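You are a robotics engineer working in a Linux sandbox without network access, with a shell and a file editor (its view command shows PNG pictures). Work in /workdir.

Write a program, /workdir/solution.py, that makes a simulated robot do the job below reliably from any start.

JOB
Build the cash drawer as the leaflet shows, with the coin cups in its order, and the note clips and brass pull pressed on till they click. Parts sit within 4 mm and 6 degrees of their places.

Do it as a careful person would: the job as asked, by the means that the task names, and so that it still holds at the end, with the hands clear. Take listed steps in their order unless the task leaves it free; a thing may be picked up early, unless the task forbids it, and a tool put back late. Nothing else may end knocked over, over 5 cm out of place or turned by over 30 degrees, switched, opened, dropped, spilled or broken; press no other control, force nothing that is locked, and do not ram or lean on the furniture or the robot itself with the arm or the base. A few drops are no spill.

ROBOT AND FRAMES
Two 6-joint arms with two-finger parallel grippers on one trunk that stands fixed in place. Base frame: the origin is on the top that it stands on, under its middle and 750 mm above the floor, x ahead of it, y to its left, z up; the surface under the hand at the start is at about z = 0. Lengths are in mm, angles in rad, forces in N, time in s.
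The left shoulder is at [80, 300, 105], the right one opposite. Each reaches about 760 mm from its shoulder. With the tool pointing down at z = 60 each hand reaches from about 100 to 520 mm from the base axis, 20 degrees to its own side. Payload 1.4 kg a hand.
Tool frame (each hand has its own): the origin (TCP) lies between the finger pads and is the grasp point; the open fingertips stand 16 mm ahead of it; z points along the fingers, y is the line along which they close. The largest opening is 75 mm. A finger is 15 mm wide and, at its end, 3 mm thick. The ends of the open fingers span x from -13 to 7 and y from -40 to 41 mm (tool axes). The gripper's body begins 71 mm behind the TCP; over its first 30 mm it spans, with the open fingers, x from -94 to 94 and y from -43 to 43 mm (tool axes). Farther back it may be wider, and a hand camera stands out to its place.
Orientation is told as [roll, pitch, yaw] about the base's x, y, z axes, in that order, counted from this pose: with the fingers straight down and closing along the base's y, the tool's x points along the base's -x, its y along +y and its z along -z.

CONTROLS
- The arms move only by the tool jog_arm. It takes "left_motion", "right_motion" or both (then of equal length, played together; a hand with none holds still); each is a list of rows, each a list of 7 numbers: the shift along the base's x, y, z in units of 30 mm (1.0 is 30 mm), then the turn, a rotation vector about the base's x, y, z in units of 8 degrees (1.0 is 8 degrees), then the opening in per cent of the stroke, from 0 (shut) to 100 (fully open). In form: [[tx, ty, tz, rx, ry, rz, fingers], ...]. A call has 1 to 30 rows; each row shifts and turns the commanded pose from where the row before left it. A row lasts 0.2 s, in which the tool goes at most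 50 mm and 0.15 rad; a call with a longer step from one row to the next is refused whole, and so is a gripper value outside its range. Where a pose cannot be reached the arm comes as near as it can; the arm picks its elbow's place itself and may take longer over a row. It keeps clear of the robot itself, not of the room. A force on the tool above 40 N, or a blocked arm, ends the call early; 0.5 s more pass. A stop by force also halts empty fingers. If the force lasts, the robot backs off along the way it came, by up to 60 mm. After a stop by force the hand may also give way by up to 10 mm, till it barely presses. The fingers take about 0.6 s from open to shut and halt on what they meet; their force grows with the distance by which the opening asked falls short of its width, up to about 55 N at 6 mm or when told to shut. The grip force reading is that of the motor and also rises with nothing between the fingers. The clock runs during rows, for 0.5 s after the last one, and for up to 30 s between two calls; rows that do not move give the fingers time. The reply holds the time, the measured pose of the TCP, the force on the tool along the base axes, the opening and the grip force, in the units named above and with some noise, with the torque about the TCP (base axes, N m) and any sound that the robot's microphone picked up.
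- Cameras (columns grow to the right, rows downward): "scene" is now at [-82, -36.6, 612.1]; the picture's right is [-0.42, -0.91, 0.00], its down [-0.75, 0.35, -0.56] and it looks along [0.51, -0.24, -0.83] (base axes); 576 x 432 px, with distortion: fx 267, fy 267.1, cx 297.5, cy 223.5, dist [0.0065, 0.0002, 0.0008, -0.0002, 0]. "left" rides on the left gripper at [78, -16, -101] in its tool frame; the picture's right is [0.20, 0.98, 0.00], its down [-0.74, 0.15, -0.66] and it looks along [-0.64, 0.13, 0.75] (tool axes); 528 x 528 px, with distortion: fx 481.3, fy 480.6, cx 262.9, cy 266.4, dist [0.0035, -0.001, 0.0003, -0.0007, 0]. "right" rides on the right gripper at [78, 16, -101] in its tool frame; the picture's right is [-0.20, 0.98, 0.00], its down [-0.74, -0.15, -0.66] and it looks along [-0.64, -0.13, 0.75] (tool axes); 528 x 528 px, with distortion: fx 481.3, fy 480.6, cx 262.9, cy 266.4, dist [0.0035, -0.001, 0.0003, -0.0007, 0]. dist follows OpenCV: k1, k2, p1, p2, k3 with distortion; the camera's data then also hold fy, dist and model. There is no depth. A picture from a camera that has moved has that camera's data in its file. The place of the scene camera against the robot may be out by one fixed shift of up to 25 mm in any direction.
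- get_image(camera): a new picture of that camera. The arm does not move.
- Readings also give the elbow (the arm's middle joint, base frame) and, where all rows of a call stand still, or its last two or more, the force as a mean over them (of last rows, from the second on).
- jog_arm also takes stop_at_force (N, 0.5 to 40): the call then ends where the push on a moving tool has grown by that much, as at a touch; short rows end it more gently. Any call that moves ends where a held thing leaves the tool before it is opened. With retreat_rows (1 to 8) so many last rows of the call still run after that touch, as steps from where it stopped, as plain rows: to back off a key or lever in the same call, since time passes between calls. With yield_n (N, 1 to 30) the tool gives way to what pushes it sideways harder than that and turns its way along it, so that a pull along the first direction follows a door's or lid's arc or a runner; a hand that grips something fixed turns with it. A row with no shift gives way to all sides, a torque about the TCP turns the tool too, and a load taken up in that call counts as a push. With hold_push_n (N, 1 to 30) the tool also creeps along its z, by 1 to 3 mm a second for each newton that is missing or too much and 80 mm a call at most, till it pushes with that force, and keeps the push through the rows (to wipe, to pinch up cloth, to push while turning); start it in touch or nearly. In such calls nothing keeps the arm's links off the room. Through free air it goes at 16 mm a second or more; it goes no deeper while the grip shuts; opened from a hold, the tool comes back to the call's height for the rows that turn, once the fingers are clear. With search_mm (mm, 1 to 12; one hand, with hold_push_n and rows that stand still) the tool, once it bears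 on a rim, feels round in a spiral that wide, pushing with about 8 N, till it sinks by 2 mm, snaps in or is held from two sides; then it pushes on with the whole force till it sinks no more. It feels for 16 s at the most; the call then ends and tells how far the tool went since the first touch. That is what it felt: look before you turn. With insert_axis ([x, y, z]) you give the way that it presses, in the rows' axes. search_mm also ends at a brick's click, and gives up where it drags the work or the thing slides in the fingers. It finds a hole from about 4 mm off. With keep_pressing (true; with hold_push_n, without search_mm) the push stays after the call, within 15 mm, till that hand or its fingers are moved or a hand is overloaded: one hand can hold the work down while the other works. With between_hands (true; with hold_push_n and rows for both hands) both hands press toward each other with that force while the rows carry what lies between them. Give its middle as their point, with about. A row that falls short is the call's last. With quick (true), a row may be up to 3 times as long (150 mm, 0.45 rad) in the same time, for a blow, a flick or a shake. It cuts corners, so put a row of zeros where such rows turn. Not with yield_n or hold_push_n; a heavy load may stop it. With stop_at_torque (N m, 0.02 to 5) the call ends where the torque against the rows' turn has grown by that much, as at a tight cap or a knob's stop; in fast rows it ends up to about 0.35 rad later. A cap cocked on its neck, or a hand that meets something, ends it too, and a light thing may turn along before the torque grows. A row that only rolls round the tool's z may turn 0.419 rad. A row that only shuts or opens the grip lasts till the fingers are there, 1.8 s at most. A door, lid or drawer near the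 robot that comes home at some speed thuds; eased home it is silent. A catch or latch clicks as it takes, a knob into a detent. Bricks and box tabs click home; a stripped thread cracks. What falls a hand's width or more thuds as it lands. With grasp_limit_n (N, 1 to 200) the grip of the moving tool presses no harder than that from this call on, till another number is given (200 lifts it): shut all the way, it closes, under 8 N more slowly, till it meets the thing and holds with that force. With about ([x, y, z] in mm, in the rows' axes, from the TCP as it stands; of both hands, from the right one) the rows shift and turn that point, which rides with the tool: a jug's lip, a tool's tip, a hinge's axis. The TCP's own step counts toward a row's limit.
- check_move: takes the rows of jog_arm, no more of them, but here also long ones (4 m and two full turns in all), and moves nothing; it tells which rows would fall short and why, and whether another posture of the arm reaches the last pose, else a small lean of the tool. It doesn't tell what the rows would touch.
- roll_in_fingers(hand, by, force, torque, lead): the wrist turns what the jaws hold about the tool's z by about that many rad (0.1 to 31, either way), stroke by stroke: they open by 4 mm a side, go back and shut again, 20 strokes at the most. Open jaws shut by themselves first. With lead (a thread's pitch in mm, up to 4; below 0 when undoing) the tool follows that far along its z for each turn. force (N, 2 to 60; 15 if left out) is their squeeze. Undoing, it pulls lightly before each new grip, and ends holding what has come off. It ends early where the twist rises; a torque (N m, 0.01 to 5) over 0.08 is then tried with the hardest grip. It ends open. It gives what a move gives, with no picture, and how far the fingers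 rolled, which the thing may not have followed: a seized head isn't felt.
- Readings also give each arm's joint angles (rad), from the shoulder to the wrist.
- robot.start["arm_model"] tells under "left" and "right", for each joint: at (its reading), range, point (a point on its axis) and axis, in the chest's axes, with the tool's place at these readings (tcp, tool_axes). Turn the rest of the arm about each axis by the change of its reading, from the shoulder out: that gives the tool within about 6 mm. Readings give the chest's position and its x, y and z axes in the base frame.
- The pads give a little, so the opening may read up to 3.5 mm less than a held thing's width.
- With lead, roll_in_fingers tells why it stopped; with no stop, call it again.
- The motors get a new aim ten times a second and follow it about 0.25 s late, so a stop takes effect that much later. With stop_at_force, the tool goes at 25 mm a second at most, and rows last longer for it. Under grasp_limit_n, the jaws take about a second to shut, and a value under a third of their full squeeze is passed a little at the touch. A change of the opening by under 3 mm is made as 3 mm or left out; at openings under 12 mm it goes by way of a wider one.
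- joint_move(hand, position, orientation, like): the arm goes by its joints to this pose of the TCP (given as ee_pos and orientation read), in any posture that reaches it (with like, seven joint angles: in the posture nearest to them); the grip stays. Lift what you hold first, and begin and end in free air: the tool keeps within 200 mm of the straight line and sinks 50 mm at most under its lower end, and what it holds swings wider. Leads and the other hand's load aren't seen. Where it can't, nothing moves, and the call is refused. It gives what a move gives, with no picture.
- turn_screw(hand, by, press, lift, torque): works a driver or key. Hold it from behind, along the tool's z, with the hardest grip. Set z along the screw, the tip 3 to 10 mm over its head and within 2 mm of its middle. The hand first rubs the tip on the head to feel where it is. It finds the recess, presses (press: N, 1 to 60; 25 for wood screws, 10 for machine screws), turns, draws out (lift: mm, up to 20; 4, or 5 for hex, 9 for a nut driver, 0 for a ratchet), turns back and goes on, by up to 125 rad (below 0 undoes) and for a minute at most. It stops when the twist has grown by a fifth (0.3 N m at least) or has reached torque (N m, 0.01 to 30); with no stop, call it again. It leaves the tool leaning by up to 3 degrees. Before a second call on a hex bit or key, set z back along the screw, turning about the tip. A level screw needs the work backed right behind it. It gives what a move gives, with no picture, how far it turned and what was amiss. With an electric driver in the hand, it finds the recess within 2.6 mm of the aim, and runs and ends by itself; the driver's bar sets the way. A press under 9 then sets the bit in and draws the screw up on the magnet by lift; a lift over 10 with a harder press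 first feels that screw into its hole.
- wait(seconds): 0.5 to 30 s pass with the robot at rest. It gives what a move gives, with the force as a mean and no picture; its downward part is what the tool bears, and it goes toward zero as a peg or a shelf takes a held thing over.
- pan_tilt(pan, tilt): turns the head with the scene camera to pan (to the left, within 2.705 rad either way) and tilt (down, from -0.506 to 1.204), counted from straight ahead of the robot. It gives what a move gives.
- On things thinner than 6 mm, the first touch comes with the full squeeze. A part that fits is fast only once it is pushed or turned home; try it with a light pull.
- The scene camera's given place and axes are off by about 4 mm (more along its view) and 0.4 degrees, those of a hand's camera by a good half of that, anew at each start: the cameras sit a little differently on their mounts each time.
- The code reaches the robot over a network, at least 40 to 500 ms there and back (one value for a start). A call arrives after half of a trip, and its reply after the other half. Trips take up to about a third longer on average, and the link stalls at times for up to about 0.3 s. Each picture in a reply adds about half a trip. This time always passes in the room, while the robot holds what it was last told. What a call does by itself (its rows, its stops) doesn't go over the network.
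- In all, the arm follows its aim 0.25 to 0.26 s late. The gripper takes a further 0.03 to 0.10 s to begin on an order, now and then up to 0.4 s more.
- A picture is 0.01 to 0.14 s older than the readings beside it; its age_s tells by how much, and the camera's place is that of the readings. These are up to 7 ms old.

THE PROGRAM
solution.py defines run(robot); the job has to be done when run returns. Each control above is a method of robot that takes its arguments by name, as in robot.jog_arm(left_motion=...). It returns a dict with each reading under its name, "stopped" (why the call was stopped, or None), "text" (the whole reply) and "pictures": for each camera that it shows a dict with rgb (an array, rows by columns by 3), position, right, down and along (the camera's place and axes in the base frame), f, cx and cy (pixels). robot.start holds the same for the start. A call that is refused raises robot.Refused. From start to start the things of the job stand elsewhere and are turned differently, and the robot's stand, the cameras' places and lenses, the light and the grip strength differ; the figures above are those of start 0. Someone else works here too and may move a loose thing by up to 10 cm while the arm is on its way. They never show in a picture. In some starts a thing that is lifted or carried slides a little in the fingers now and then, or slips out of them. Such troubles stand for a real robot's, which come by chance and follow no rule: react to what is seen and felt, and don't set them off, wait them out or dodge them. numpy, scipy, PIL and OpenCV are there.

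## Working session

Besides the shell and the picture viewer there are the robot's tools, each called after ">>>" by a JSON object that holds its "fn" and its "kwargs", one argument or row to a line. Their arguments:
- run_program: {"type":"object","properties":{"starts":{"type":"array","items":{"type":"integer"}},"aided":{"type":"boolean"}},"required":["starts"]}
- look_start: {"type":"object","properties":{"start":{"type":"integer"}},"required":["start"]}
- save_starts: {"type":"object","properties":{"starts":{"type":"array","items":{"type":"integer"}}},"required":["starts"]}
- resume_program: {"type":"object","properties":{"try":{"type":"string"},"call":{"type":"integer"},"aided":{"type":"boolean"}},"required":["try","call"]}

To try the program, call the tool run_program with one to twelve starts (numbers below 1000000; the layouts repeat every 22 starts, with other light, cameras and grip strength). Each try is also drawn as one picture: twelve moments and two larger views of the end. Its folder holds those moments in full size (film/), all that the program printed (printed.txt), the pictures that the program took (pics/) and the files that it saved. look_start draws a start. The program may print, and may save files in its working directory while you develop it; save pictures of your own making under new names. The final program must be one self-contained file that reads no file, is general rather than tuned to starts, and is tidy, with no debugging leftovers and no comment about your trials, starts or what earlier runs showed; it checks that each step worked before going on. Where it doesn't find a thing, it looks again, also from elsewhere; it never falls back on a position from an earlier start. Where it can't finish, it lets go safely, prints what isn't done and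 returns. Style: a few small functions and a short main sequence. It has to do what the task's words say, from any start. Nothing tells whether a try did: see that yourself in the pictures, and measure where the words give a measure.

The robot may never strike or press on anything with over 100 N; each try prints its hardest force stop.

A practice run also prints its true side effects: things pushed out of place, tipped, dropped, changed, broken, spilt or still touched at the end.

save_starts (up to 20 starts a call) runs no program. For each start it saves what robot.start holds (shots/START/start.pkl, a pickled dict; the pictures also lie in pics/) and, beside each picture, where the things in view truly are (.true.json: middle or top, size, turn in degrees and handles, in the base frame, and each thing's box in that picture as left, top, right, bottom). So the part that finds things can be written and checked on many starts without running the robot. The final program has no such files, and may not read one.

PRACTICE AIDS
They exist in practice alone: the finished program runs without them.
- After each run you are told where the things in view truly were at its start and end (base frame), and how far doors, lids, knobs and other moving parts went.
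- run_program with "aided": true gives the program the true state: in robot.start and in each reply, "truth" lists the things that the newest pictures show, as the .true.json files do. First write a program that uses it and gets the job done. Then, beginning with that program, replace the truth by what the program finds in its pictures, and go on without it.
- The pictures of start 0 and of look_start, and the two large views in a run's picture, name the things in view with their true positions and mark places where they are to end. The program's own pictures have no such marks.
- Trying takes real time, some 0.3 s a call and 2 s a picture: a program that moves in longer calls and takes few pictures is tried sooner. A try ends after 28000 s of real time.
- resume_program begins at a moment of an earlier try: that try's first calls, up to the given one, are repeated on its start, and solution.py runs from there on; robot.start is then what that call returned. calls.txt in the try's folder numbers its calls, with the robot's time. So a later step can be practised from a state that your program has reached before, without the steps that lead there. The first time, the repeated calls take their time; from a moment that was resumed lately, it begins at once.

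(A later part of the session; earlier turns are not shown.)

```bash
cd /workdir; n=$(grep -n "LEG note clip" runs/064_start464/log.txt | head -1 | cut -d: -f1); sed -n "$n,\$p" runs/064_start464/log.txt | grep -v "^  fit\|^  weigh" | cut -c1-260 | head -150
```

```text
LEG note clip  left grasp 17 w25 c0.0 tilt 34 skew 8 -> (165.0 125.0 10.0 | 0.00 25.70 174.27) 29s
   over [629] 
note clip: the fingers shut to 27.8 mm
RECOVER [634] [('left', 27.8, False), ('right', 74.9, False)]
locate note clip [638]
LOCATED note clip [640] (417.0 148.3 49.2 | -1.19 9.60 179.96)
LEG note clip  left grasp 6 w25 c0.0 tilt 16 skew 0 -> (200.0 100.0 10.0 | -0.00 25.70 -20.24) 10s
   over [650] 
 hold [653] width 25.2 (-0.3 0.2 -0.5 | 0.01 -0.30 0.22)
   in hand [655] (1.1 0.1 0.2 | -0.33 0.14 -0.13) off (34.8 365.8 15.0 | 0.04 0.24 -0.65) 
   in hand [657] (1.1 0.2 0.1 | -0.29 -0.11 -0.15) off (-174.8 271.5 -28.0 | 0.78 24.72 -19.88) 
LEG note clip  left grasp 13 w25 c0.0 tilt 18 skew 0 -> (255.0 130.0 10.0 | 0.00 25.70 90.64) 28s
   over [672] 
 hold [677] width 25.5 (0.2 0.4 -0.1 | -0.08 0.07 -0.18)
   in hand [679] (-1.6 0.1 0.2 | 0.11 7.91 -0.04) off (35.8 316.6 15.1 | -1.21 0.62 -178.44) 
TRAVEL FAILED no free way for the left arm [679] left [0.43 0.32 1.55 0.98 1.73 0.46] (412.7 147.5 93.8 | 178.62 16.53 -178.58) -> [ 0.41 -0.31  2.45  0.61  0.94 -1.02] (254.7 139.6 51.2 | 179.85 41.61 90.58) room [-3.68 25.  ]
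note clip: no free way for the left arm
RECOVER [679] [('left', 25.5, True), ('right', 74.9, False)]
FOLLOW FAILED from [0.43 0.33 1.32 1.2  1.73 0.45] to [ 0.22 -0.23  2.38  0.79  0.87 -1.3 ] at [ 0.23 -0.25  2.35  0.82  0.73 -1.28] cmd [ 0.22 -0.24  2.35  0.82  0.74 -1.29] (265.7 153.8 74.1 | -178.62 49.56 88.47)
TRAVEL FAILED the left arm was held back [683] left [ 0.23 -0.25  2.35  0.82  0.73 -1.28] (265.7 153.8 74.1 | -178.62 49.56 88.47) -> [ 0.22 -0.23  2.38  0.79  0.87 -1.3 ] (270.4 175.4 50.6 | 179.81 41.48 88.13) room [30.   24.41]
locate note clip [687]
 NOT CONFIRMED note clip [691]
find note clip [691]
 examine [270.93  96.45  45.  ] [691]
FOUND note clip [695] (261.7 131.5 9.8 | -0.04 25.74 -94.38)
LOCATED note clip [695] (261.7 131.5 9.8 | -0.04 25.74 -94.38)
HAS MOVED note clip [699]
locate note clip [699]
 NOT CONFIRMED note clip [703]
find note clip [703]
 examine [375.59 147.19  34.15] [703]
FOUND note clip [711] (389.0 16.8 12.7 | -90.09 0.14 -40.55)
LOCATED note clip [711] (389.0 16.8 12.7 | -90.09 0.14 -40.55)
LEG note clip  left grasp 1 w25 c0.0 tilt 14 skew 0 -> home tilt 40 0s
   over [715] 
 hold [720] width 25.2 (0.2 -0.5 0.1 | -0.10 -0.03 -0.23)
   in hand [722] (-0.2 -0.1 -0.3 | 0.02 -0.34 -0.25) off (-117.0 301.1 -20.9 | -0.16 25.83 -94.03) 
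   in hand [726] (-0.2 -0.1 -0.5 | -0.02 -0.22 -0.30) off (3.1 1.1 26.8 | 0.63 0.08 -0.04) 
   in hand [728] (1.0 -0.1 -1.8 | -0.08 0.22 -0.28) off (2.3 1.0 16.7 | 0.50 -0.31 0.02) 
   step [731] [1.2 0. ] top 10.3 (1.8 0.1 10.3 | -0.06 -0.04 0.04) F 2 -6 3 
   step [732] [1.2 0. ] top 2.1 (0.5 0.4 2.0 | 0.12 -0.14 0.13) F -0 -3 2 
   in hand [734] (1.0 -0.1 -1.9 | -0.09 0.37 -0.28) off (0.7 -0.1 2.2 | 0.01 -0.90 -0.04) 
   step [734] [1.2 0. ] top 2.3 (0.7 -0.1 2.2 | 0.01 -0.90 -0.04) F -1 -2 4 
   WORKED to 2.3 [734] (0.7 -0.1 2.2 | 0.01 -0.90 -0.04)
   press [735] 8 (-1.3 -1.4 -0.1 | 0.05 -0.25 -0.28) F [ 0.4 -3.1  9. ]
   press [736] 12 (-2.8 -1.2 -1.8 | 0.21 -0.07 -0.47) F [-0.2 -4.5 13.1]
   press [737] 16 (-4.1 -1.6 -3.8 | 0.40 0.30 -0.73) F [-1.8  1.9 15.1]
   [738] stops so far: 1 / stopped in row 4 (left hand): the arm was blocked; the commanded pose is now the measured one
FOLLOW FAILED from [ 1.22  0.89  1.    0.93  2.22 -2.01] to [ 1.22  0.89  1.    0.93  2.22 -2.01] at [ 1.22  0.89  1.    0.93  2.24 -2.  ] cmd [ 1.22  0.89  1.    0.93  2.24 -2.  ] (378.9 -170.3 79.2 | -179.69 -40.40 -0.39)
   [739] stops so far: 1
   press [739] 9 (377.3 -170.8 75.6 | -179.53 -39.74 -0.89) F [-0.4  6.6  8. ]
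   [740] stops so far: 1
   [741] stops so far: 1
   [742] stops so far: 1
 PLACED [743] False False (0.6 -0.5 -2.7 | -0.03 -1.84 0.10) 5.9 
locate note clip [743]
   [744] stops so far: 1
   [745] stops so far: 1
FOLLOW FAILED from [ 1.3   0.85  0.92  1.14  2.23 -1.91] to [ 1.23  0.79  0.73  1.33  1.94 -1.29] at [ 1.24  0.76  0.81  1.28  1.92 -1.3 ] cmd [ 1.24  0.76  0.81  1.28  1.92 -1.3 ] (319.2 -136.1 136.2 | 160.89 -14.10 38.63)
TRAVEL FAILED the left arm was held back [745] left [ 1.24  0.76  0.81  1.28  1.92 -1.3 ] (319.2 -136.1 136.2 | 160.89 -14.10 38.63) -> [ 1.23  0.79  0.73  1.33  1.94 -1.29] (324.2 -136.1 148.2 | 159.76 -14.82 40.04) room [30. 30.]
note clip: the left arm was held back
RECOVER [745] [('left', 74.9, False), ('right', 74.9, False)]
   [746] stops so far: 1
   [747] stops so far: 1
   [748] stops so far: 1
   [749] stops so far: 1
locate note clip [749]
   [750] stops so far: 1
LOCATED note clip [751] (381.3 -168.8 59.8 | -0.01 -2.62 0.21)
   [752] stops so far: 1
   [753] stops so far: 1
   [754] stops so far: 1
LEG note clip  right grasp 10 w25 c0.0 tilt 3 skew 0 -> home tilt 0 0s
   [757] stops so far: 1
   [759] stops so far: 1
   over [760] 
   [761] stops so far: 1
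   [762] stops so far: 1
   [763] stops so far: 1
   [764] stops so far: 1
 hold [764] width 25.0 (1.6 0.2 1.0 | 0.04 0.19 -0.14)
   [765] stops so far: 1
   in hand [766] (-2.0 -0.3 -1.5 | -0.18 0.02 -0.07) off (0.0 -0.9 25.2 | -0.11 -2.01 0.42) 
   [767] stops so far: 1
   [768] stops so far: 1
   in hand [769] (-2.0 -0.3 -1.5 | -0.31 0.09 -0.14) off (2.2 1.6 31.6 | 0.24 -0.38 0.30) 
   [770] stops so far: 1
   in hand [771] (-2.1 -0.3 -1.4 | -0.41 0.15 -0.19) off (1.0 0.2 18.3 | 0.23 -0.11 0.11) 
   [772] stops so far: 1
   step [772] [1.2 0. ] top 8.6 (1.5 -0.4 8.6 | 0.00 -0.17 0.09) F -0 0 2 
   [773] stops so far: 1
   step [773] [1.2 0. ] top 0.5 (0.9 0.7 0.5 | 0.06 -0.17 0.19) F 1 -0 2 
   [774] stops so far: 1
   in hand [775] (-2.1 -0.4 -1.3 | -0.43 0.47 -0.15) off (1.1 -0.2 -0.2 | 0.14 0.09 0.03) 
   step [775] [1.2 0. ] top -0.1 (1.1 -0.2 -0.2 | 0.14 0.09 0.03) F 5 2 10 
   WORKED to -0.1 [775] (1.1 -0.2 -0.2 | 0.14 0.09 0.03)
   [776] stops so far: 1
   press [776] 8 (1.0 -0.2 -0.3 | 0.08 0.20 0.03) F [-0.5 -0.1  7. ]
   [777] stops so far: 1
   press [777] 12 (1.2 -0.2 -0.7 | 0.08 0.20 0.03) F [-0.1  0.3 11.1]
   [778] stops so far: 1
   press [778] 16 (1.3 -0.2 -1.3 | -0.04 0.20 0.02) F [ 2.9  1.1 15.7]
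   [779] stops so far: 1
   press [779] 20 (1.1 -0.3 -1.8 | -0.04 0.20 0.02) F [ 1.8  0.8 19.7]
   [780] heard: snap / stops so far: 1
   press [780] 24 (1.0 -0.2 -3.2 | 0.01 0.37 0.13) F [ 0.3 -0.3 22.3]
   [781] stops so far: 1
   press [781] 9 (379.7 -167.4 76.1 | -179.70 0.21 -179.77) F [ 1.2 -0.9 10.9]
   [782] stops so far: 1
   [783] stops so far: 1
   [784] stops so far: 1
 PLACED [785] True True (0.2 0.0 -0.1 | -0.01 0.26 -0.06) 0.4 
CHECKPOINT FITTED note clip 785 t=1782
   [786] stops so far: 1
   [787] stops so far: 1
LEG note clip  right grasp 10 w25 c0.0 tilt 26 skew 0 -> home tilt 0 0s
   [790] stops so far: 1
   [791] stops so far: 1
   [793] stops so far: 1
   over [794] 
   [795] stops so far: 1
   [796] stops so far: 1
   [797] stops so far: 1
   [798] stops so far: 1
   [799] stops so far: 1
 hold [799] width 25.2 (0.1 0.8 -1.4 | 0.16 -0.10 0.04)
   [800] stops so far: 1
   in hand [801] (0.7 -0.0 1.6 | 0.42 0.42 -0.21) off (-177.5 178.8 -23.6 | -0.29 26.18 -20.90) 
   [802] stops so far: 1
   [803] stops so far: 1
   in hand [804] (0.6 -0.0 1.8 | 0.44 0.51 -0.06) off (-0.8 -0.0 29.5 | -0.37 0.49 0.19) 
   [805] stops so far: 1
   in hand [806] (0.5 0.0 1.9 | 0.45 0.59 0.03) off (1.1 0.9 16.4 | -0.20 0.33 0.06) 
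   [807] stops so far: 1
   [808] stops so far: 1
   [809] stops so far: 1
   [810] stops so far: 1
   step [810] [1.2 0. ] top 10.3 (-0.1 0.0 10.2 | 0.06 0.04 0.10) F 3 3 2 
   [811] stops so far: 1
   step [811] [1.2 0. ] top 3.7 (0.8 0.1 3.7 | -0.05 -0.08 0.03) F 0 1 2 
   [812] stops so far: 1
   step [812] [1.2 0. ] top -1.9 (0.8 0.2 -1.9 | -0.04 -0.09 0.14) F 3 2 6 
   [813] stops so far: 1
   in hand [814] (0.4 0.0 2.1 | 0.41 0.76 0.15) off (1.2 -0.0 -1.5 | 0.30 -0.21 0.00) 
   step [814] [1.2 0. ] top -1.4 (1.2 -0.0 -1.5 | 0.30 -0.21 0.00) F 5 4 10 
   WORKED to -1.4 [814] (1.2 -0.0 -1.5 | 0.30 -0.21 0.00)
   [815] stops so far: 1
   press [815] 8 (1.1 0.3 -1.9 | 0.19 -0.21 0.05) F [-0.4 -0.2  7.5]
   [816] stops so far: 1
   press [816] 12 (1.3 0.1 -2.4 | 0.07 -0.22 0.05) F [ 4.2  2.3 13.9]
```

```bash
cd /workdir; cat src/g_planning.py
```

```text
# ---------------------------------------------------------------- planning

PLAY_ROOM = 12
RELAY_COST, PASSING_COST = 5, 6
SKEWS = [pose(z=10) @ pose(roll=roll, yaw=yaw) @ pose(z=-10) for roll in (0, 9, -9) for yaw in (0, 12, -12)]


def tool_costs(world, part, T, options, lift=28, margin=0.02):
    """What each of some grasps costs each arm with the part at a pose; infinite if out of reach or blocked."""
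    tools, widths = T @ np.array([grasp.pose for grasp in options]), np.array([grasp.width for grasp in options])
    slant, costs = np.degrees(np.arccos(np.clip(-tools[:, 2, 2], -1, 1))), np.full((2, len(options)), np.inf)
    for row, arm in zip(costs, world.arms):
        k = np.nonzero((slant < 62) & (norm(tools[:, :3, 3] - arm.points[1]) < 700))[0]
        if not len(k):
            continue
        q, miss = arm.solve(tools[k], margin=margin)
        others, misses = arm.solve(np.array([pose(z=lift) @ tools[k], tools[k] @ pose(z=-28)]), q, margin=margin)
        miss, gaps = np.maximum(miss, misses.max(0)), np.full(len(k), 6.0)
        for width, angles in itertools.product(set(widths[k]), (q, *others)):
            left = np.nonzero((miss < 8) & (widths[k] == width) & (gaps > 0.5))[0]
            if len(left):
                gaps[left] = np.minimum(gaps[left], world.room(arm, angles[left], width + PLAY_ROOM, [part, arm.other]))
        stretch = np.maximum(0, 1.15 - others[0, :, 2]) / 0.22
        cramp = np.maximum(0, 1 - np.abs(np.array([q, *others])[..., None] - arm.limits).min((0, 2, 3)) / 0.12)
        row[k] = np.where((gaps > 0.5) & (miss < 8), miss + (6 - gaps) * 0.8 + stretch ** 2 + 1.5 * cramp ** 2, np.inf)
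    return costs + (slant / 25) ** 2 / 2 + [grasp.cost / 2 for grasp in options]


def spot_costs(world, part, place, options):
    """As tool_costs for a spot on the table, which should not be close to the robot's own body."""
    feet = np.array([[0, 0]] + [arm.points[0, :2] for arm in world.arms])
    return tool_costs(world, part, place, options) + max(0, 200 - norm(feet - place[:2, 3]).min()) / 25


def is_caught(world, clip):
    """Whether a clip's wires seem to run into the holder."""
    return HOLDER.shape.gap(apply(inv(world.holder.pose) @ clip.pose, CLIP_WIRES.skin(4))).min() < -3


def picking_costs(world, part):
    """The costs of taking the part from where it lies, and for each grasp the skew with which to come at it."""
    options = part.kind.grasps
    costs = [tool_costs(world, part, part.pose, options)]
    if costs[0].min() > 3 and part not in world.boards:
        costs += [2.5 + tool_costs(world, part, part.pose, [skewed(grasp, skew) for grasp in options]) for skew in SKEWS[1:]]
    costs = np.array(costs)
    if part.kind is CLIP and is_caught(world, part):  # a grip on the wires would not give way
        costs[..., [grasp.width == WIRE for grasp in options]] = np.inf
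    for arm, failed in part.failed:
        costs[:, world.arms.index(arm)] += [4 / (1 + np.abs(grasp.pose - failed.pose)[:3, :3].sum()) for grasp in options]
    return costs.min(0), costs.argmin(0)


def skewed(grasp, skew):
    return SimpleNamespace(**{**vars(grasp), 'pose': grasp.pose @ skew})


def fitting_costs(world, part, goal):
    costs = tool_costs(world, part, world.case.pose @ goal, part.kind.grasps, part.kind.entry + 12, 0.03)
    return np.where(['fit' in grasp.uses for grasp in part.kind.grasps], costs, np.inf)


@lru_cache(maxsize=None)
def passing_costs(kind):
    """What it costs to pass a part from each grasp to each other one; infinite where the hands would touch."""
    costs = np.full((len(kind.grasps),) * 2, np.inf)
    givers = [grasp for grasp in kind.grasps if 'fit' not in grasp.uses]
    for taker in (grasp for grasp in kind.grasps if 'take' in grasp.uses):
        hand = np.r_[finger_shape(round(taker.width + PLAY_ROOM)).skin(7), HAND.skin(24)]
        for width, group in itertools.groupby(givers, lambda grasp: grasp.width):
            numbers, poses = zip(*((grasp.number, grasp.pose) for grasp in group))
            points = apply(inv(np.array(poses)) @ taker.pose, hand)
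            gaps = np.minimum(finger_shape(round(min(75, width + PLAY_ROOM))).gap(points), HAND.gap(points)).min(1)
            costs[numbers, taker.number] = np.where(gaps > 6, PASSING_COST + (30 - gaps) / 6, np.inf)
    return costs


@lru_cache(maxsize=None)
def change_costs(kind):
    """What it costs to get from each grasp of each arm to each other: by keeping it, or by passing the part over, or over and back."""
    passing = passing_costs(kind)
    keeping = np.where(np.eye(len(passing)), 0, np.inf)
    for grasp in kind.grasps:
        if 'take' in grasp.uses:
            keeping = np.minimum(keeping, passing[:, [grasp.number]] + passing[grasp.number])
    return np.block([[keeping, passing], [passing, keeping]])


@lru_cache(maxsize=None)
def holding_out(arm):
    """Many postures in which an arm holds its hand out between the two arms, not upward."""
    random, found = np.random.default_rng(0), []
    for _ in range(20):
        q = random.uniform(*(arm.limits + [0.15, -0.15]).T, (20000, 6))
        T = arm.forward(q, raw=True)
        found.append(q[(np.abs(T[:, :3, 3] - [280, 0, 240]) < [130, 170, 90]).all(1) & (T[:, 2, 2] < 0)])
    return np.vstack(found)


def meeting(world, giver, given, grasp, count=None):
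    """Joint angles at which an arm holds out a part so that the other gets it in a grasp; None if there are none."""
    taker, q = giver.other, holding_out(giver)[:count]
    T = giver.forward(q) @ inv(given) @ grasp.pose
    q, T = q[T[:, 2, 2] < 0], T[T[:, 2, 2] < 0]
    if not len(q):
        return None
    taken, miss = taker.solve(np.array([T, T @ pose(z=-60)]), margin=0.12)
    ends = [np.linspace(*arm.links(angles).swapaxes(0, 1)[[1, 3]], 6, axis=1) for arm, angles in ((giver, q), (taker, taken[0]))]
    good = (miss.max(0) < 2) & (norm(ends[0][:, None] - ends[1][:, :, None]).min((1, 2)) > 150)
    costs = np.where(good, norm((np.array([q, taken[0]]) - giver.usual) * [0.5, 1, 1, 0.7, 1.5, 0.3]).sum(0), np.inf)
    for k in np.argsort(costs)[:min(20, good.sum())]:
        if min(world.room(giver, q[[k]], but=[taker]).min(), world.room(taker, taken[:, k], but=[giver]).min()) > 25:
            return q[k]


def free_places(world, part, count):
    """Poses on the table that is seen to be bare, the roomier ones first."""
    view, cell = world.overview, 5
    grid = np.stack(np.mgrid[0:520:cell, -700:700:cell, 5:6], -1)[:, :, 0].astype(float)
    shares = colour_shares(world, view)
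    bare = view.lookup((shares['table'] + shares['wood'] + shares['pale']) * view.open, view.project(grid)) > 0.5
    for node, shape in world.things(part) + [(world.case, DRAWER)]:
        bare &= shape.gap(apply(inv(node.pose), grid)) > 3
    room = cv2.distanceTransform(np.pad(bare & on_table(world, grid), 1).astype(np.uint8), cv2.DIST_L2, 3) * cell
    spots = grid[bare][world.random.integers(bare.sum(), size=3000)] * [1, 1, 0]
    rests = np.array(part.kind.rests)[world.random.integers(-2, len(part.kind.rests), size=len(spots)).clip(0)]
    places = from_twist(np.c_[spots, np.zeros((len(spots), 2)), world.random.uniform(-np.pi, np.pi, len(spots))]) @ rests
    rows, columns, _ = np.moveaxis(((apply(places, part.shape.skin(18)) - grid[0, 0]) / cell + 1.5).astype(int), -1, 0)
    gaps = room[rows.clip(0, len(room) - 1), columns.clip(0, room.shape[1] - 1)].min(1)
    order = np.argsort(world.random.uniform(0, 25, len(gaps)) - np.minimum(gaps, 45))
    return places[order[gaps[order] > 14]][:count]


def relays(world, part, start, end, aside):
    """The part's place (None) and, where needed or if it is to be put `aside`, spots on the table that lead there.

    With each come the costs of getting home from it in each grasp of each arm.
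    """
    change, least = change_costs(part.kind), start.min() + end.min()
    held = (start[:, None] + change).min(0)
    places, costs, taken, onward = [None], [end], [np.full(end.size, np.inf)], np.array([np.inf if aside else 0])
    spots = free_places(world, part, 240) if (held + end + onward).min() > least + RELAY_COST else []
    for first in range(0, len(spots), 20):
        for place in spots[first:first + 20]:
            places.append(place)
            costs.append(spot_costs(world, part, place, part.kind.grasps).ravel())
            taken.append((costs[-1][:, None] + change).min(0))
        legs = np.array([(row + costs).min(1) for row in taken]) + RELAY_COST * (1 + 2 * part.kind.topples)
        rest = np.r_[0, legs[1:, 0]]
        for _ in range(3):
            rest = np.minimum(rest, (legs + rest).min(1))
        onward = np.r_[onward[0], rest[1:]]
        if ((held + costs).min(1) + onward).min() < least + RELAY_COST + 3 + first / 12:
            break
    return places, costs + onward[:, None]


def handovers(world, arm, first, last, kind, wanted):
    """For each passing on the way from one grasp to another, what each grasp of the taker is worth; None if the hands cannot meet.

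    `wanted` holds the costs of ending in each grasp with this arm and with the other.
    """
    passing = passing_costs(kind)
    if last >= len(passing):
        steps, costs = [first, last - len(passing)], [wanted[1]]
    elif last != first:
        steps, costs = [first, (passing[first] + passing[:, last]).argmin(), last], [(passing + wanted[0]).min(1), wanted[0]]
        costs[0][steps[1]] = 0
    else:
        return []
    pairs = zip((arm, arm.other), steps, steps[1:])
    return costs if all(meeting(world, giver, kind.grasps[k].pose, kind.grasps[n], 400) is not None for giver, k, n in pairs) else None


def next_leg(world, part, aside=False):
    """The first leg of the cheapest way home: arm, grasp, handovers and the place to go to."""
    start, skews = picking_costs(world, part)
    end = fitting_costs(world, part, part.goal)
    if start.min() + end.min() == np.inf:
        raise Trouble('no grasp gets at it' if start.min() == np.inf else 'its place is out of reach')
    places, costs = relays(world, part, start.ravel(), end.ravel(), aside)
    ways, count = start.reshape(-1, 1) + change_costs(part.kind), len(part.kind.grasps)
    while True:
        totals = (ways.min(0) + costs).min(1)
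        if totals.min() == np.inf:
            raise Trouble('no grasp takes it to its place')
        wanted = costs[totals.argmin()]
        first, last = np.unravel_index((ways + wanted).argmin(), ways.shape)
        side, k = divmod(first, count)
        passes = handovers(world, world.arms[side], k, (last - side * count) % (2 * count), part.kind, np.roll(wanted.reshape(2, -1), side, 0))
        if passes is not None:
            return SimpleNamespace(arm=world.arms[side], grasp=part.kind.grasps[k], skew=SKEWS[skews[side, k]],
                                   passes=passes, place=places[totals.argmin()])
        ways[first, last] = np.inf


def share_out_holes(world):
    """Gives each free hole to the clip that suits it, and puts the clips in order: the middle hole has least room."""
    clips = [clip for clip in world.clips if not clip.fitted]
    holes, costs = [clip.goal for clip in clips], []
    for clip in clips:
        held = (picking_costs(world, clip)[0].reshape(-1, 1) + change_costs(CLIP)).min(0)
        for hole in holes:
            end, there = fitting_costs(world, clip, hole).ravel(), apart(clip, clip.pose, world.case.pose @ hole) < 8
            costs.append(-99 if there else min((held + end).min(), held.min() + end.min() + RELAY_COST + 3, 99))
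    for clip, k in zip(clips, linear_sum_assignment(np.reshape(costs, (len(clips), -1)))[1]):
        clip.goal = holes[k]
    world.clips.sort(key=lambda clip: abs(clip.goal[1, 3] - 1))


def loose_parts(world, *but):
    return [part for part in world.parts if part.known and part.parent in (None, world.rack) and not part.fitted and part not in but]


def in_the_way(world, part):
    """Loose parts that stand where the part is to go, or that it would hem in there."""
    found, goal = [], world.case.pose @ part.goal
    for other in loose_parts(world, part):
        gap = part.shape.gap(apply(inv(goal) @ other.pose, other.shape.skin(9)), 60.0).min()
        if gap < 8:
            found.append(other)
        elif gap < 60 and part in world.boards:
            now = picking_costs(world, other)[0].min()
            world.planned = [(SimpleNamespace(pose=goal), part.shape)]
            found += [other] * int(picking_costs(world, other)[0].min() > now + 3)
            world.planned = []
    return found


def cost_without(world, part, others):
    """What it would cost to pick the part up if some other parts were not there."""
    for other in others:
        other.known = False
    cost = picking_costs(world, part)[0].min()
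    for other in others:
        other.known = True
    return min(cost, 99)


def can_make_way(world, part):
    with suppress(Trouble):
        return cost_without(world, part, []) < 9 and next_leg(world, part, aside=True)


def hemming_in(world, part):
    """If the part is hard to get at, the loose parts around it whose going would help, the most helpful first."""
    gaps = {other: part.shape.gap(apply(inv(part.pose) @ other.pose, other.shape.skin(9)), 80.0).min() for other in loose_parts(world, part)}
    now = cost_without(world, part, [])
    near = [other for other in sorted(gaps, key=gaps.get) if now > 9 and gaps[other] < 80 and can_make_way(world, other)]
    if cost_without(world, part, near) > now - 8:
        return []
    return sorted(near, key=lambda other: cost_without(world, part, [other]))
```

```bash
cd /workdir; n=$(grep -n "FITTED note clip" runs/064_start464/log.txt | sed -n 2p | cut -d: -f1); sed -n "$n,\$p" runs/064_start464/log.txt | grep -v "^  fit\|^  weigh" | grep -v '^   \[[0-9]*\] stops so far: [0-9]$' | cut -c1-250 | head -75; sed -n 60,110p runs/064_start464/calls.txt | head -3; awk '$1>=920 && $1<=927' runs/064_start464/calls.txt | cut -c1-400
```

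```text
CHECKPOINT FITTED note clip 824 t=1851
LEG note clip  left grasp 22 w7 c0.0 tilt 15 skew 0 -> PASS home tilt 100 4s
   over [833] 
 hold [836] width 6.5 (-0.6 -0.1 -0.0 | 0.08 -0.01 0.16)
   [837] heard: thud, thud / stops so far: 2, the hardest at 40 N / stopped in row 5 (left hand): the force on the tool passed its limit at 40 N (the readings are from after the stop); the commanded pose is now the measured one
FOLLOW FAILED from [0.86 0.3  1.86 0.77 1.78 0.87] to [0.86 0.27 1.79 0.87 1.78 0.87] at [0.84 0.28 1.81 0.68 1.93 0.86] cmd [0.84 0.28 1.81 0.68 1.93 0.86] (345.9 28.7 50.1 | -178.18 27.16 -175.79)
note clip: the left arm was stopped: stopped in row 5 (left hand): the force on the tool passed its limit at 40 N (the readings are from after the stop); the commanded pose is now the measured one
RECOVER [837] [('left', 0.0, True), ('right', 74.9, False)]
   [838] stops so far: 2, the hardest at 40 N
FOLLOW FAILED from [0.84 0.28 1.81 0.68 1.93 0.86] to [0.84 0.28 1.81 0.68 1.93 0.86] at [0.84 0.28 1.81 0.66 1.94 0.86] cmd [0.84 0.28 1.81 0.68 1.93 0.86] (350.3 27.5 51.3 | -177.75 28.27 -175.29)
   [839] stops so far: 2, the hardest at 40 N
   [840] stops so far: 2, the hardest at 40 N
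   [841] stops so far: 2, the hardest at 40 N
   [842] stops so far: 2, the hardest at 40 N
locate note clip [842]
   [843] stops so far: 2, the hardest at 40 N
   [845] stops so far: 2, the hardest at 40 N
 NOT CONFIRMED note clip [846]
find note clip [846]
 examine [403.71  13.19  45.  ] [846]
   [847] stops so far: 2, the hardest at 40 N
   [849] stops so far: 2, the hardest at 40 N
FOUND note clip [850] (383.3 7.6 11.4 | -58.30 24.79 -57.62)
LOCATED note clip [850] (383.3 7.6 11.4 | -58.30 24.79 -57.62)
   [851] stops so far: 2, the hardest at 40 N
   [852] stops so far: 2, the hardest at 40 N
   [853] stops so far: 2, the hardest at 40 N
LEG note clip  left grasp 20 w7 c0.0 tilt 48 skew 0 -> PASS home tilt 109 4s
   [856] stops so far: 2, the hardest at 40 N
   [857] stops so far: 2, the hardest at 40 N
   [859] stops so far: 2, the hardest at 40 N
   over [860] 
   [861] stops so far: 2, the hardest at 40 N
   [862] stops so far: 2, the hardest at 40 N
   [863] stops so far: 2, the hardest at 40 N
   [864] stops so far: 2, the hardest at 40 N
   [865] stops so far: 2, the hardest at 40 N
   [866] stops so far: 2, the hardest at 40 N
 hold [866] width 7.0 (-0.1 0.3 0.4 | -0.11 -0.02 0.00)
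   [867] stops so far: 3, the hardest at 40 N / stopped in row 5 (left hand): the force on the tool passed its limit at 40 N (the readings are from after the stop); the commanded pose is now the measured one
FOLLOW FAILED from [1.14 0.41 1.84 0.84 2.42 0.56] to [1.14 0.37 1.78 0.94 2.42 0.56] at [1.15 0.4  1.81 0.87 2.36 0.57] cmd [1.15 0.4  1.81 0.87 2.36 0.57] (291.7 43.7 40.1 | 140.81 22.87 138.18)
note clip: the left arm was stopped: stopped in row 5 (left hand): the force on the tool passed its limit at 40 N (the readings are from after the stop); the commanded pose is now the measured one
RECOVER [867] [('left', 0.0, True), ('right', 74.9, False)]
   [868] stops so far: 3, the hardest at 40 N
FOLLOW FAILED from [1.15 0.4  1.81 0.87 2.36 0.57] to [1.15 0.4  1.81 0.87 2.36 0.57] at [1.15 0.4  1.81 0.85 2.36 0.57] cmd [1.15 0.4  1.81 0.87 2.36 0.57] (292.5 41.0 39.4 | 141.30 23.51 138.32)
   [869] stops so far: 3, the hardest at 40 N
   [870] stops so far: 3, the hardest at 40 N
   [871] stops so far: 3, the hardest at 40 N
   [872] stops so far: 3, the hardest at 40 N
locate note clip [872]
   [873] stops so far: 3, the hardest at 40 N
   [875] stops so far: 3, the hardest at 40 N
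 NOT CONFIRMED note clip [876]
find note clip [876]
 examine [354.94  -7.93  40.6 ] [876]
   [877] stops so far: 3, the hardest at 40 N
   [879] stops so far: 3, the hardest at 40 N
   [881] stops so far: 3, the hardest at 40 N
FOUND note clip [882] (400.9 58.1 13.0 | -77.18 18.51 5.12)
LOCATED note clip [882] (400.9 58.1 13.0 | -77.18 18.51 5.12)
   [883] stops so far: 3, the hardest at 40 N
   [884] stops so far: 3, the hardest at 40 N
   [885] stops so far: 3, the hardest at 40 N
LEG note clip  left grasp 24 w7 c0.0 tilt 22 skew 5 -> PASS home tilt 90 4s
   [888] stops so far: 3, the hardest at 40 N
   [889] stops so far: 3, the hardest at 40 N
   [891] stops so far: 3, the hardest at 40 N
   over [892] 
   [893] stops so far: 3, the hardest at 40 N
   [894] stops so far: 3, the hardest at 40 N
   [895] stops so far: 3, the hardest at 40 N
   [896] stops so far: 3, the hardest at 40 N
   [897] stops so far: 3, the hardest at 40 N
   [898] stops so far: 3, the hardest at 40 N
   [899] stops so far: 3, the hardest at 40 N
60 137.1 s get_image
61 144.8 s jog_arm
62 147.4 s jog_arm
920 2103.1 s jog_arm
921 2104.1 s jog_arm
922 2105.1 s jog_arm
923 2107.4 s jog_arm
924 2108.9 s jog_arm
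925 2110.3 s jog_arm
926 2111.7 s jog_arm
927 2113.1 s jog_arm
```

```bash
cd /workdir; cat pull_hook.py; cat variants.txt; ls runs | tr '\n' ' ' | cut -c1-3000
```

```text
START=int(os.getcwd().split('start')[1].split('_')[0]); V=START//22
VAR=open('/workdir/variants.txt').read().split(); VAR=VAR[V%len(VAR)]
def ready(world):
    for arm in world.arms: arm.line(pose(-60,0,110)@arm.pose,30,free=True)
    find_station(world)
    calibrate(world,world.arms[0]); world.park(); world.arms,both=world.arms[:1],world.arms
    _snap0=World.snap
    world.pull.known=False
    clip=world.clips[2]; clip.known=False
    for c in world.clips[:2]: c.sure=True
    world.arms=both
    _look=World.look
    World.look=lambda w,arms,*a,**k:_look(w,both[:1],*a,**k)
    for c in world.cups[4],world.cups[2]: find(world,c)
    assert examine(world,clip,apply(world.holder.pose,[[-70,-118,15]])[0],[]); clip.sure=True
    H=inv(world.holder.pose); print('CLIP',VAR,show(H@clip.pose),apply(H@clip.pose,[[-21.1,0,7.3],[-81.7,0,-46.1]]).ravel())
    kind,way,speed,squeeze=VAR.split(','); speed=float(speed)
    opts=side_grasps(both_sides(pose(z=9.3)),17.4,-4.4) if kind=='head' else [copy.copy(g) for g in CLIP.grasps if g.width==7.8]
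    if kind=='deep': opts=side_grasps(both_sides(pose(-81.7, 0, -46.1, pitch=-41)), 7.8, 10)
    for g in opts: g.number=0; g.squeeze=int(squeeze)
    costs=tool_costs(world,clip,clip.pose,opts); k=costs[0].argmin(); g=opts[k]; arm=world.arms[0]
    print('GRASP',k,costs[0,k],tilt(clip.pose@g.pose),show(H@clip.pose@g.pose)); assert costs[0,k]<19
    grab(world,arm,clip,g); print('F0',arm.force,show(arm.pose),'width',arm.width)
    T=arm.pose; stops=0
    ways={'up':[(0,0,40)],'pull':[(-9,0,0),(-9,0,40)],'side':[(0,0,1.5),(0,-32,1.5),(0,-32,40)],'pside':[(-10,0,0),(-10,-12,0),(-10,-24,0),(-10,-34,0),(-5,-34,40)],'pleft':[(-10,0,0),(-10,15,0),(-10,30,0),(-10,45,0),(-5,45,40)],'left':[(0,0,1.5),(0,38,1.5),(0,38,40)]}
    for p in ways[way]:
        for attempt in range(4):
            try:
                try: arm.line(pose(*p)@T,speed)
                finally: print('  AT',at(world),'want',p,'rel',arm.pose[:3,3]-T[:3,3],'F',arm.force,arm.width)
                v=world.snap(arm); cv2.imwrite('s%d.jpg'%v.n,v.rgb[::-1,::-1,::-1]); break
            except Stopped as e: stops+=1; print('  STOP',str(e)[:130])
            except Trouble as e: print('RESULT',VAR,'slipped',stops); world.orient(world.snap(arm)); raise TimeUp()
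    try: look_at_load(world,arm); print('RESULT',VAR,'held',stops,show(clip.local@g.pose),'low %.0f'%apply(clip.pose,clip.shape.corners)[:,2].min())
    except Trouble as e: print('RESULT',VAR,'unseen',stops)
    raise TimeUp()
sol.get_ready=ready
roll,pside,3,35 roll,pside,3,35 roll,pleft,3,35
002_start1 003_start3 004_start3 005_start3 006_start1 007_start0 007_start3 008_start3 009_start3 010_start3 011_start3 012_start3 013_start3 014_start0 014_start3 015_start0 016_start0 017_start0 018_start0 019_start0 020_start0 021_start0 022_start0 023_start0 024_start0 025_start0 025_start1 025_start11 025_start12 025_start13 025_start14 025_start17 025_start18 025_start2 025_start6 026_start1 026_start13 026_start6 026_start7 026_start8 027_start0 027_start3 027_start5 027_start6 028_start5 029_start3 029_start5 030_start1 030_start11 030_start14 030_start18 030_start2 030_start3 030_start6 030_start8 031_start5 032_start5 033_start18 034_start18 035_start23 035_start24 035_start25 035_start28 035_start30 035_start33 035_start34 035_start36 035_start4 035_start40 036_start3 037_start3 038_start25 038_start44 038_start51 038_start53 038_start54 038_start57 038_start59 038_start60 038_start61 038_start63 038_start64 039_start60 040_start60 041_start0 041_start1 041_start12 041_start13 041_start2 041_start3 041_start30 041_start4 041_start5 041_start6 041_start7 041_start8 042_start8 043_start8 044_start8 045_start0 045_start1 045_start12 045_start13 045_start2 045_start3 045_start30 045_start4 045_start5 045_start6 045_start7 045_start8 046_start0 046_start3 047_start67 047_start68 047_start72 047_start74 047_start75 047_start77 047_start80 047_start81 047_start84 047_start85 047_start86 049_start112 049_start134 049_start156 049_start178 049_start2 049_start200 049_start222 049_start24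 049_start46 049_start68 049_start90 050_start112 050_start2 050_start24 050_start46 050_start68 050_start90 051_start112 051_start134 051_start156 051_start178 051_start2 051_start24 051_start46 051_start68 051_start90 052_start1 052_start112 052_start134 052_start2 052_start23 052_start24 052_start46 052_start67 052_start68 052_start89 052_start90 053_start220 053_start223 053_start224 053_start225 053_start227 053_start230 053_start232 053_start233 053_start236 053_start237 053_start238 054_start112 054_start134 054_start156 054_start178 054_start2 054_start220 054_start24 054_start46 054_start68 054_start90 055_start21 055_start243 055_start244 055_start248 055_start250 055_start251 055_start253 055_start256 055_start257 055_start261 055_start262 056_start266 056_start288 056_start310 056_start332 056_start354 056_start376 056_start398 056_start420 057_start266 057_start288 057_start310 057_start332 057_start354 057_start376 058_start440 058_start441 058_start442 058_start443 058_start444 058_start445 058_start446 058_start447 058_start448 058_start449 058_start450 059_start449 060_start449 061_start449 062_start449 063_start451 063_start452 063_start453 063_start454 063_start455 063_start456 063_start457 063_start458 063_start459 063_start460 063_start461 064_start462 064_start463 064_start464 064_start465 064_start466 064_start467 064_start468 064_start469 064_start470 064_start471 064_start472 
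```

```bash
cd /workdir; n=$(grep -n "LEG note clip  left grasp 24" runs/064_start464/log.txt | head -1 | cut -d: -f1); sed -n "$n,\$p" runs/064_start464/log.txt | grep -v "^  fit\|^  weigh" | grep -v '^   \[[0-9]*\] stops so far: [0-9]\(, the hardest at [0-9]* N\)\?$' | cut -c1-270 | head -50; ls runs/064_start464/o0{829,83,86,89,92}*.jpg
```

```text
LEG note clip  left grasp 24 w7 c0.0 tilt 22 skew 5 -> PASS home tilt 90 4s
   over [892] 
 hold [899] width 6.8 (-0.1 -1.2 -0.8 | 9.34 0.28 -12.22)
   [900] stops so far: 4, the hardest at 40 N / stopped in row 4 (left hand): the force on the tool passed its limit at 40 N (the readings are from after the stop); the commanded pose is now the measured one
FOLLOW FAILED from [0.71 0.68 1.28 1.37 1.53 1.71] to [0.71 0.67 1.19 1.47 1.53 1.71] at [0.71 0.68 1.22 1.37 1.54 1.72] cmd [0.71 0.68 1.22 1.37 1.54 1.72] (341.8 -2.9 50.7 | 170.46 -1.44 -122.76)
note clip: the left arm was stopped: stopped in row 4 (left hand): the force on the tool passed its limit at 40 N (the readings are from after the stop); the commanded pose is now the measured one
RECOVER [900] [('left', 2.6, True), ('right', 74.9, False)]
FOLLOW FAILED from [0.71 0.68 1.22 1.37 1.54 1.72] to [0.71 0.68 1.22 1.37 1.54 1.72] at [0.71 0.68 1.22 1.37 1.54 1.72] cmd [0.71 0.68 1.22 1.37 1.54 1.72] (341.9 -3.1 50.7 | 170.57 -1.50 -122.76)
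locate note clip [905]
LOCATED note clip [909] (399.8 55.5 13.3 | -68.77 19.70 16.56)
LEG note clip  left grasp 47 w25 c0.0 tilt 67 skew 3 -> (265.0 125.0 10.0 | 0.00 25.70 -176.21) 11s
   over [918] 
 hold [924] width 24.7 (1.1 2.6 1.4 | 9.17 0.28 -0.29)
   [925] stops so far: 5, the hardest at 105 N / stopped in row 5 (left hand): the force on the tool passed its limit at 105 N (the readings are from after the stop); the commanded pose is now the measured one
FOLLOW FAILED from [ 0.78  0.05  2.62 -0.51  1.16 -1.5 ] to [ 0.78 -0.06  2.56 -0.35  1.16 -1.5 ] at [ 0.77  0.02  2.69 -0.5   1.12 -1.42] cmd [ 0.77  0.02  2.69 -0.5   1.12 -1.42] (305.3 18.6 11.7 | 127.62 22.14 29.26)
note clip: the left arm was stopped: stopped in row 5 (left hand): the force on the tool passed its limit at 105 N (the readings are from after the stop); the commanded pose is now the measured one
RECOVER [925] [('left', 0.0, True), ('right', 74.9, False)]
FOLLOW FAILED from [ 0.77  0.02  2.69 -0.5   1.12 -1.42] to [ 0.77  0.02  2.69 -0.5   1.12 -1.42] at [ 0.77  0.02  2.68 -0.47  1.09 -1.41] cmd [ 0.77  0.02  2.69 -0.5   1.12 -1.43] (303.7 17.1 11.9 | 128.40 23.84 29.30)
   [929] stops so far: 6, the hardest at 105 N / stopped in row 5 (left hand): the force on the tool passed its limit at 40 N (the readings are from after the stop); the commanded pose is now the measured one
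FOLLOW FAILED from [ 0.76  0.02  2.65 -0.45  1.08 -1.4 ] to [ 0.65 -0.23  2.7  -0.2   0.99 -1.48] at [ 0.75  0.02  2.64 -0.42  1.06 -1.39] cmd [ 0.75  0.02  2.64 -0.42  1.06 -1.39] (308.2 15.1 16.7 | 128.88 26.19 29.66)
locate note clip [929]
find note clip [929]
 examine [339.1   43.8   -2.43] [929]
FOUND note clip [938] (411.2 52.6 6.3 | -0.44 49.17 7.09)
LOCATED note clip [938] (411.2 52.6 6.3 | -0.44 49.17 7.09)
LEG note clip  left grasp 40 w25 c0.0 tilt 6 skew 0 -> PASS home tilt 56 3s
   over [947] 
 hold [954] width 24.7 (-0.0 -0.8 0.2 | 0.08 -0.57 -0.29)
   in hand [956] (0.1 -0.1 -0.3 | 0.40 0.12 0.37) off (27.8 315.3 -27.3 | 0.15 50.25 7.59) 
PASS [956]
  meeting grasp 12 [ 0.68  0.15  1.29  0.95  1.34 -0.86]
   over [961] 
 hold [966] width 25.2 (-0.2 0.6 -0.8 | -0.17 0.06 -0.27)
   in hand [971] (-0.5 -0.1 0.6 | -0.10 1.35 0.12) off (15.7 180.8 192.3 | 24.30 19.00 -79.52) 
PASSED [971] [ 0.64  0.08  1.17  1.16  1.31 -0.91] [0.35 0.01 1.46 1.11 1.25 1.84]
   in hand [976] (-0.5 -0.2 0.6 | -0.12 1.56 0.07) off (0.4 3.3 28.0 | 0.08 0.08 1.14) 
   in hand [978] (-0.6 -0.2 0.8 | -0.14 1.80 -0.02) off (0.5 2.0 16.7 | -0.09 0.31 0.57) 
   step [980] [1.2 0. ] top 7.2 (0.1 0.7 6.9 | 0.02 0.17 0.06) F 2 1 2 
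   step [981] [1.2 0. ] top -0.5 (0.3 0.0 -0.6 | 0.04 -0.04 0.09) F 2 0 4 
   in hand [983] (-0.7 -0.3 0.9 | -0.16 2.03 -0.06) off (0.2 -0.6 -0.7 | 0.03 0.16 0.03) 
   step [983] [1.2 0. ] top -0.4 (0.2 -0.6 -0.7 | 0.03 0.16 0.03) F 6 1 11 
   WORKED to -0.4 [983] (0.2 -0.6 -0.7 | 0.03 0.16 0.03)
   press [984] 8 (0.3 -0.3 -0.9 | -0.08 0.16 0.15) F [ 0.3 -0.1  8.1]
   press [985] 12 (0.4 0.0 -1.1 | -0.09 0.16 0.15) F [ 3.1 -0.1 12.3]
   press [986] 16 (0.9 -0.4 -2.0 | -0.08 0.16 0.15) F [ 1.5 -1.1 15.4]
   [987] heard: snap / stops so far: 6, the hardest at 105 N
   press [987] 20 (1.3 -0.4 -3.2 | -0.07 -0.07 0.15) F [ 2.9  0.5 21.2]
   press [988] 9 (381.7 -260.4 78.1 | -179.76 -5.79 -179.65) F [ 7.   1.2 12.3]
 PLACED [992] True True (-0.3 -0.1 -0.6 | -0.03 -0.32 -0.21) 1.1 
CHECKPOINT FITTED note clip 992 t=2266
runs/064_start464/o0831.jpg
runs/064_start464/o0833.jpg
runs/064_start464/o0860.jpg
runs/064_start464/o0890.jpg
runs/064_start464/o0892.jpgls: cannot access 'runs/064_start464/o0829*.jpg': No such file or directory
ls: cannot access 'runs/064_start464/o092*.jpg': No such file or directory
```

```bash
cd /workdir; cat mont.py; grep -h "RESULT\|STOP\|CLIP \|GRASP" runs/056_start*/log.txt runs/057_start*/log.txt | cut -c1-200
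```

```text
import sys,pickle,cv2,numpy as np
def mont(ims,out,cols=4,labels=None,scale=1):
    ims=[cv2.resize(i,None,fx=scale,fy=scale,interpolation=cv2.INTER_CUBIC if scale>1 else cv2.INTER_AREA) if scale!=1 else i for i in ims]
    h=max(i.shape[0] for i in ims);w=max(i.shape[1] for i in ims)
    rows=(len(ims)+cols-1)//cols
    W=np.zeros((rows*h,min(cols,len(ims))*w,3),np.uint8)
    for k,i in enumerate(ims):
        i=np.ascontiguousarray(i)
        if labels: cv2.putText(i,str(labels[k]),(5,22),0,0.7,(255,255,0),2)
        W[(k//cols)*h:(k//cols)*h+i.shape[0],(k%cols)*w:(k%cols)*w+i.shape[1]]=i
    cv2.imwrite(out,W[:,:,::-1])
if __name__=='__main__':
    log,_=pickle.load(open(sys.argv[1],'rb'))
    ids=eval(sys.argv[2]); ids=[i for i in ids if i<len(log)]
    mont([log[i]['pic']['rgb'][::-1,::-1] for i in ids],'tmp/a.png',cols=int(sys.argv[3]) if len(sys.argv)>3 else 4,labels=ids,scale=float(sys.argv[4]) if len(sys.argv)>4 else 1)
    print(len(log))
CLIP roll,pull,6,200 (-25.5 -129.6 12.7 | -90.03 -0.00 -40.30) [ -36.92 -110.39   12.7  -117.67 -111.92   12.73]
GRASP 4 0.22397382953415154 0.0262836013927303 (-117.7 -111.9 21.2 | -179.98 -0.02 -179.30)
  STOP the left arm was stopped: stopped in row 5 (left hand): the force on the tool passed its limit at 99 N (the readings are from afte
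RESULT roll,pull,6,200 slipped 1
CLIP roll,side,3,200 (-25.3 -129.4 12.7 | -90.02 -0.01 -40.43) [ -36.64 -110.15   12.7  -117.4  -111.49   12.7 ]
GRASP 4 0.24384687335922675 0.02162589279425696 (-117.4 -111.5 21.2 | -179.98 -0.00 -179.43)
  STOP the left arm was stopped: stopped in row 15 (left hand): the force on the tool passed its limit at 40 N (the readings are from aft
RESULT roll,side,3,200 held 1 (-3.3 0.1 3.7 | -0.85 -3.59 3.70) low 27
CLIP roll,up,2,200 (-25.6 -129.7 12.7 | -90.09 -0.04 -40.36) [ -36.96 -110.51   12.65 -117.72 -111.95   12.7 ]
GRASP 4 0.2580425673407702 0.10083500713984696 (-117.7 -111.9 21.2 | -179.90 -0.03 -179.36)
  STOP the left arm was stopped: stopped in row 12 (left hand): the held thing left the tool; the commanded pose is now the measured one
RESULT roll,up,2,200 slipped 1
CLIP head,up,6,200 (-25.5 -129.7 12.7 | -90.12 0.16 -40.30) [ -36.86 -110.49   12.72 -117.62 -112.01   13.  ]
GRASP 0 2.153281341050353 29.83996719688035 (-28.5 -114.9 33.3 | -179.86 29.84 139.77)
CLIP roll,pull,6,200 (-25.6 -129.9 12.7 | -90.07 -0.01 -40.43) [ -36.97 -110.65   12.7  -117.73 -112.     12.75]
GRASP 4 0.20822593558992158 0.07259606570054715 (-117.7 -112.0 21.3 | -179.94 -0.04 -179.43)
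  STOP the left arm was stopped: stopped in row 6 (left hand): the held thing left the tool; the commanded pose is now the measured one
RESULT roll,pull,6,200 slipped 1
CLIP roll,side,3,200 (-25.5 -129.6 12.6 | -90.17 0.14 -40.40) [ -36.86 -110.41   12.67 -117.62 -111.8    12.97]
GRASP 4 0.044597653190616086 0.21858694057859512 (-117.6 -111.8 21.5 | -179.96 -0.21 -179.40)
  STOP the left arm was stopped: stopped in row 4 (left hand): the held thing left the tool; the commanded pose is now the measured one
RESULT roll,side,3,200 slipped 1
CLIP roll,up,2,200 (-25.5 -129.4 12.7 | -89.99 -0.01 -40.54) [ -36.78 -110.1    12.74 -117.54 -111.29   12.72]
GRASP 4 0.2241956482049639 0.014971751017062966 (-117.5 -111.3 21.2 | 180.00 0.01 -179.54)
  STOP the left arm was stopped: stopped in row 11 (left hand): the held thing left the tool; the commanded pose is now the measured one
RESULT roll,up,2,200 slipped 1
CLIP head,up,6,200 (-25.8 -129.5 12.9 | -90.06 -0.04 -40.37) [ -37.13 -110.29   12.84 -117.88 -111.72   12.86]
GRASP 0 2.0598314587926643 30.037375328297482 (-28.8 -114.7 33.5 | -179.94 30.04 139.67)
CLIP roll,pside,3,35 (-25.5 -129.7 12.7 | -90.04 -0.02 -40.37) [ -36.82 -110.5    12.73 -117.58 -111.93   12.74]
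GRASP 4 0.2182839771179909 0.04121204512682024 (-117.6 -111.9 21.2 | -179.96 -0.01 -179.37)
  STOP the left arm was stopped: stopped in row 5 (left hand): the force on the tool passed its limit at 40 N (the readings are from afte
  STOP the left arm was stopped: stopped in row 6 (left hand): the held thing left the tool; the commanded pose is now the measured one
RESULT roll,pside,3,35 slipped 2
CLIP roll,pside,3,35 (-25.9 -130.1 12.6 | -90.11 -0.15 -40.19) [ -37.27 -110.87   12.56 -118.02 -112.56   12.51]
GRASP 4 0.4169693284540145 0.18385238655439096 (-118.0 -112.5 21.0 | -179.82 0.04 -179.19)
  STOP the left arm was stopped: stopped in row 1 (left hand): the force on the tool passed its limit at 209 N (the readings are from aft
RESULT roll,pside,3,35 held 1 (-4.3 -0.0 -2.2 | 1.04 -2.72 -0.90) low 34
CLIP roll,pleft,3,35 (-25.4 -129.3 12.7 | -90.00 0.03 -40.32) [ -36.78 -110.03   12.71 -117.53 -111.54   12.73]
GRASP 4 0.21711161142794244 0.02710788184625945 (-117.5 -111.5 21.2 | 179.98 -0.02 -179.32)
  STOP the left arm was stopped: stopped in row 9 (left hand): the force on the tool passed its limit at 40 N (the readings are from afte
RESULT roll,pleft,3,35 slipped 1
CLIP roll,pside,3,35 (-25.4 -129.6 12.7 | -90.08 0.08 -40.30) [ -36.77 -110.42   12.71 -117.53 -111.96   12.86]
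GRASP 4 0.12105411153284128 0.10705808552289785 (-117.5 -112.0 21.4 | -179.99 -0.11 -179.30)
  STOP the left arm was stopped: stopped in row 10 (left hand): the force on the tool passed its limit at 40 N (the readings are from aft
  STOP the left arm was stopped: stopped in row 6 (left hand): the force on the tool passed its limit at 40 N (the readings are from afte
RESULT roll,pside,3,35 slipped 2
CLIP roll,pside,3,35 (-25.6 -129.6 12.7 | -90.08 0.07 -40.38) [ -36.94 -110.41   12.69 -117.69 -111.83   12.85]
GRASP 4 0.13266266165750856 0.11236078497616109 (-117.7 -111.8 21.3 | -179.99 -0.11 -179.38)
  STOP the left arm was stopped: stopped in row 3 (left hand): the force on the tool passed its limit at 40 N (the readings are from afte
RESULT roll,pside,3,35 held 1 (0.2 0.6 3.7 | -3.72 -12.10 -0.81) low 36
CLIP roll,pleft,3,35 (-25.5 -129.7 12.7 | -90.15 0.10 -40.43) [ -36.8  -110.44   12.68 -117.56 -111.79   12.92]
GRASP 4 0.07832454139056232 0.18123471701372953 (-117.5 -111.8 21.4 | -179.96 -0.18 -179.43)
RESULT roll,pleft,3,35 unseen 0
```

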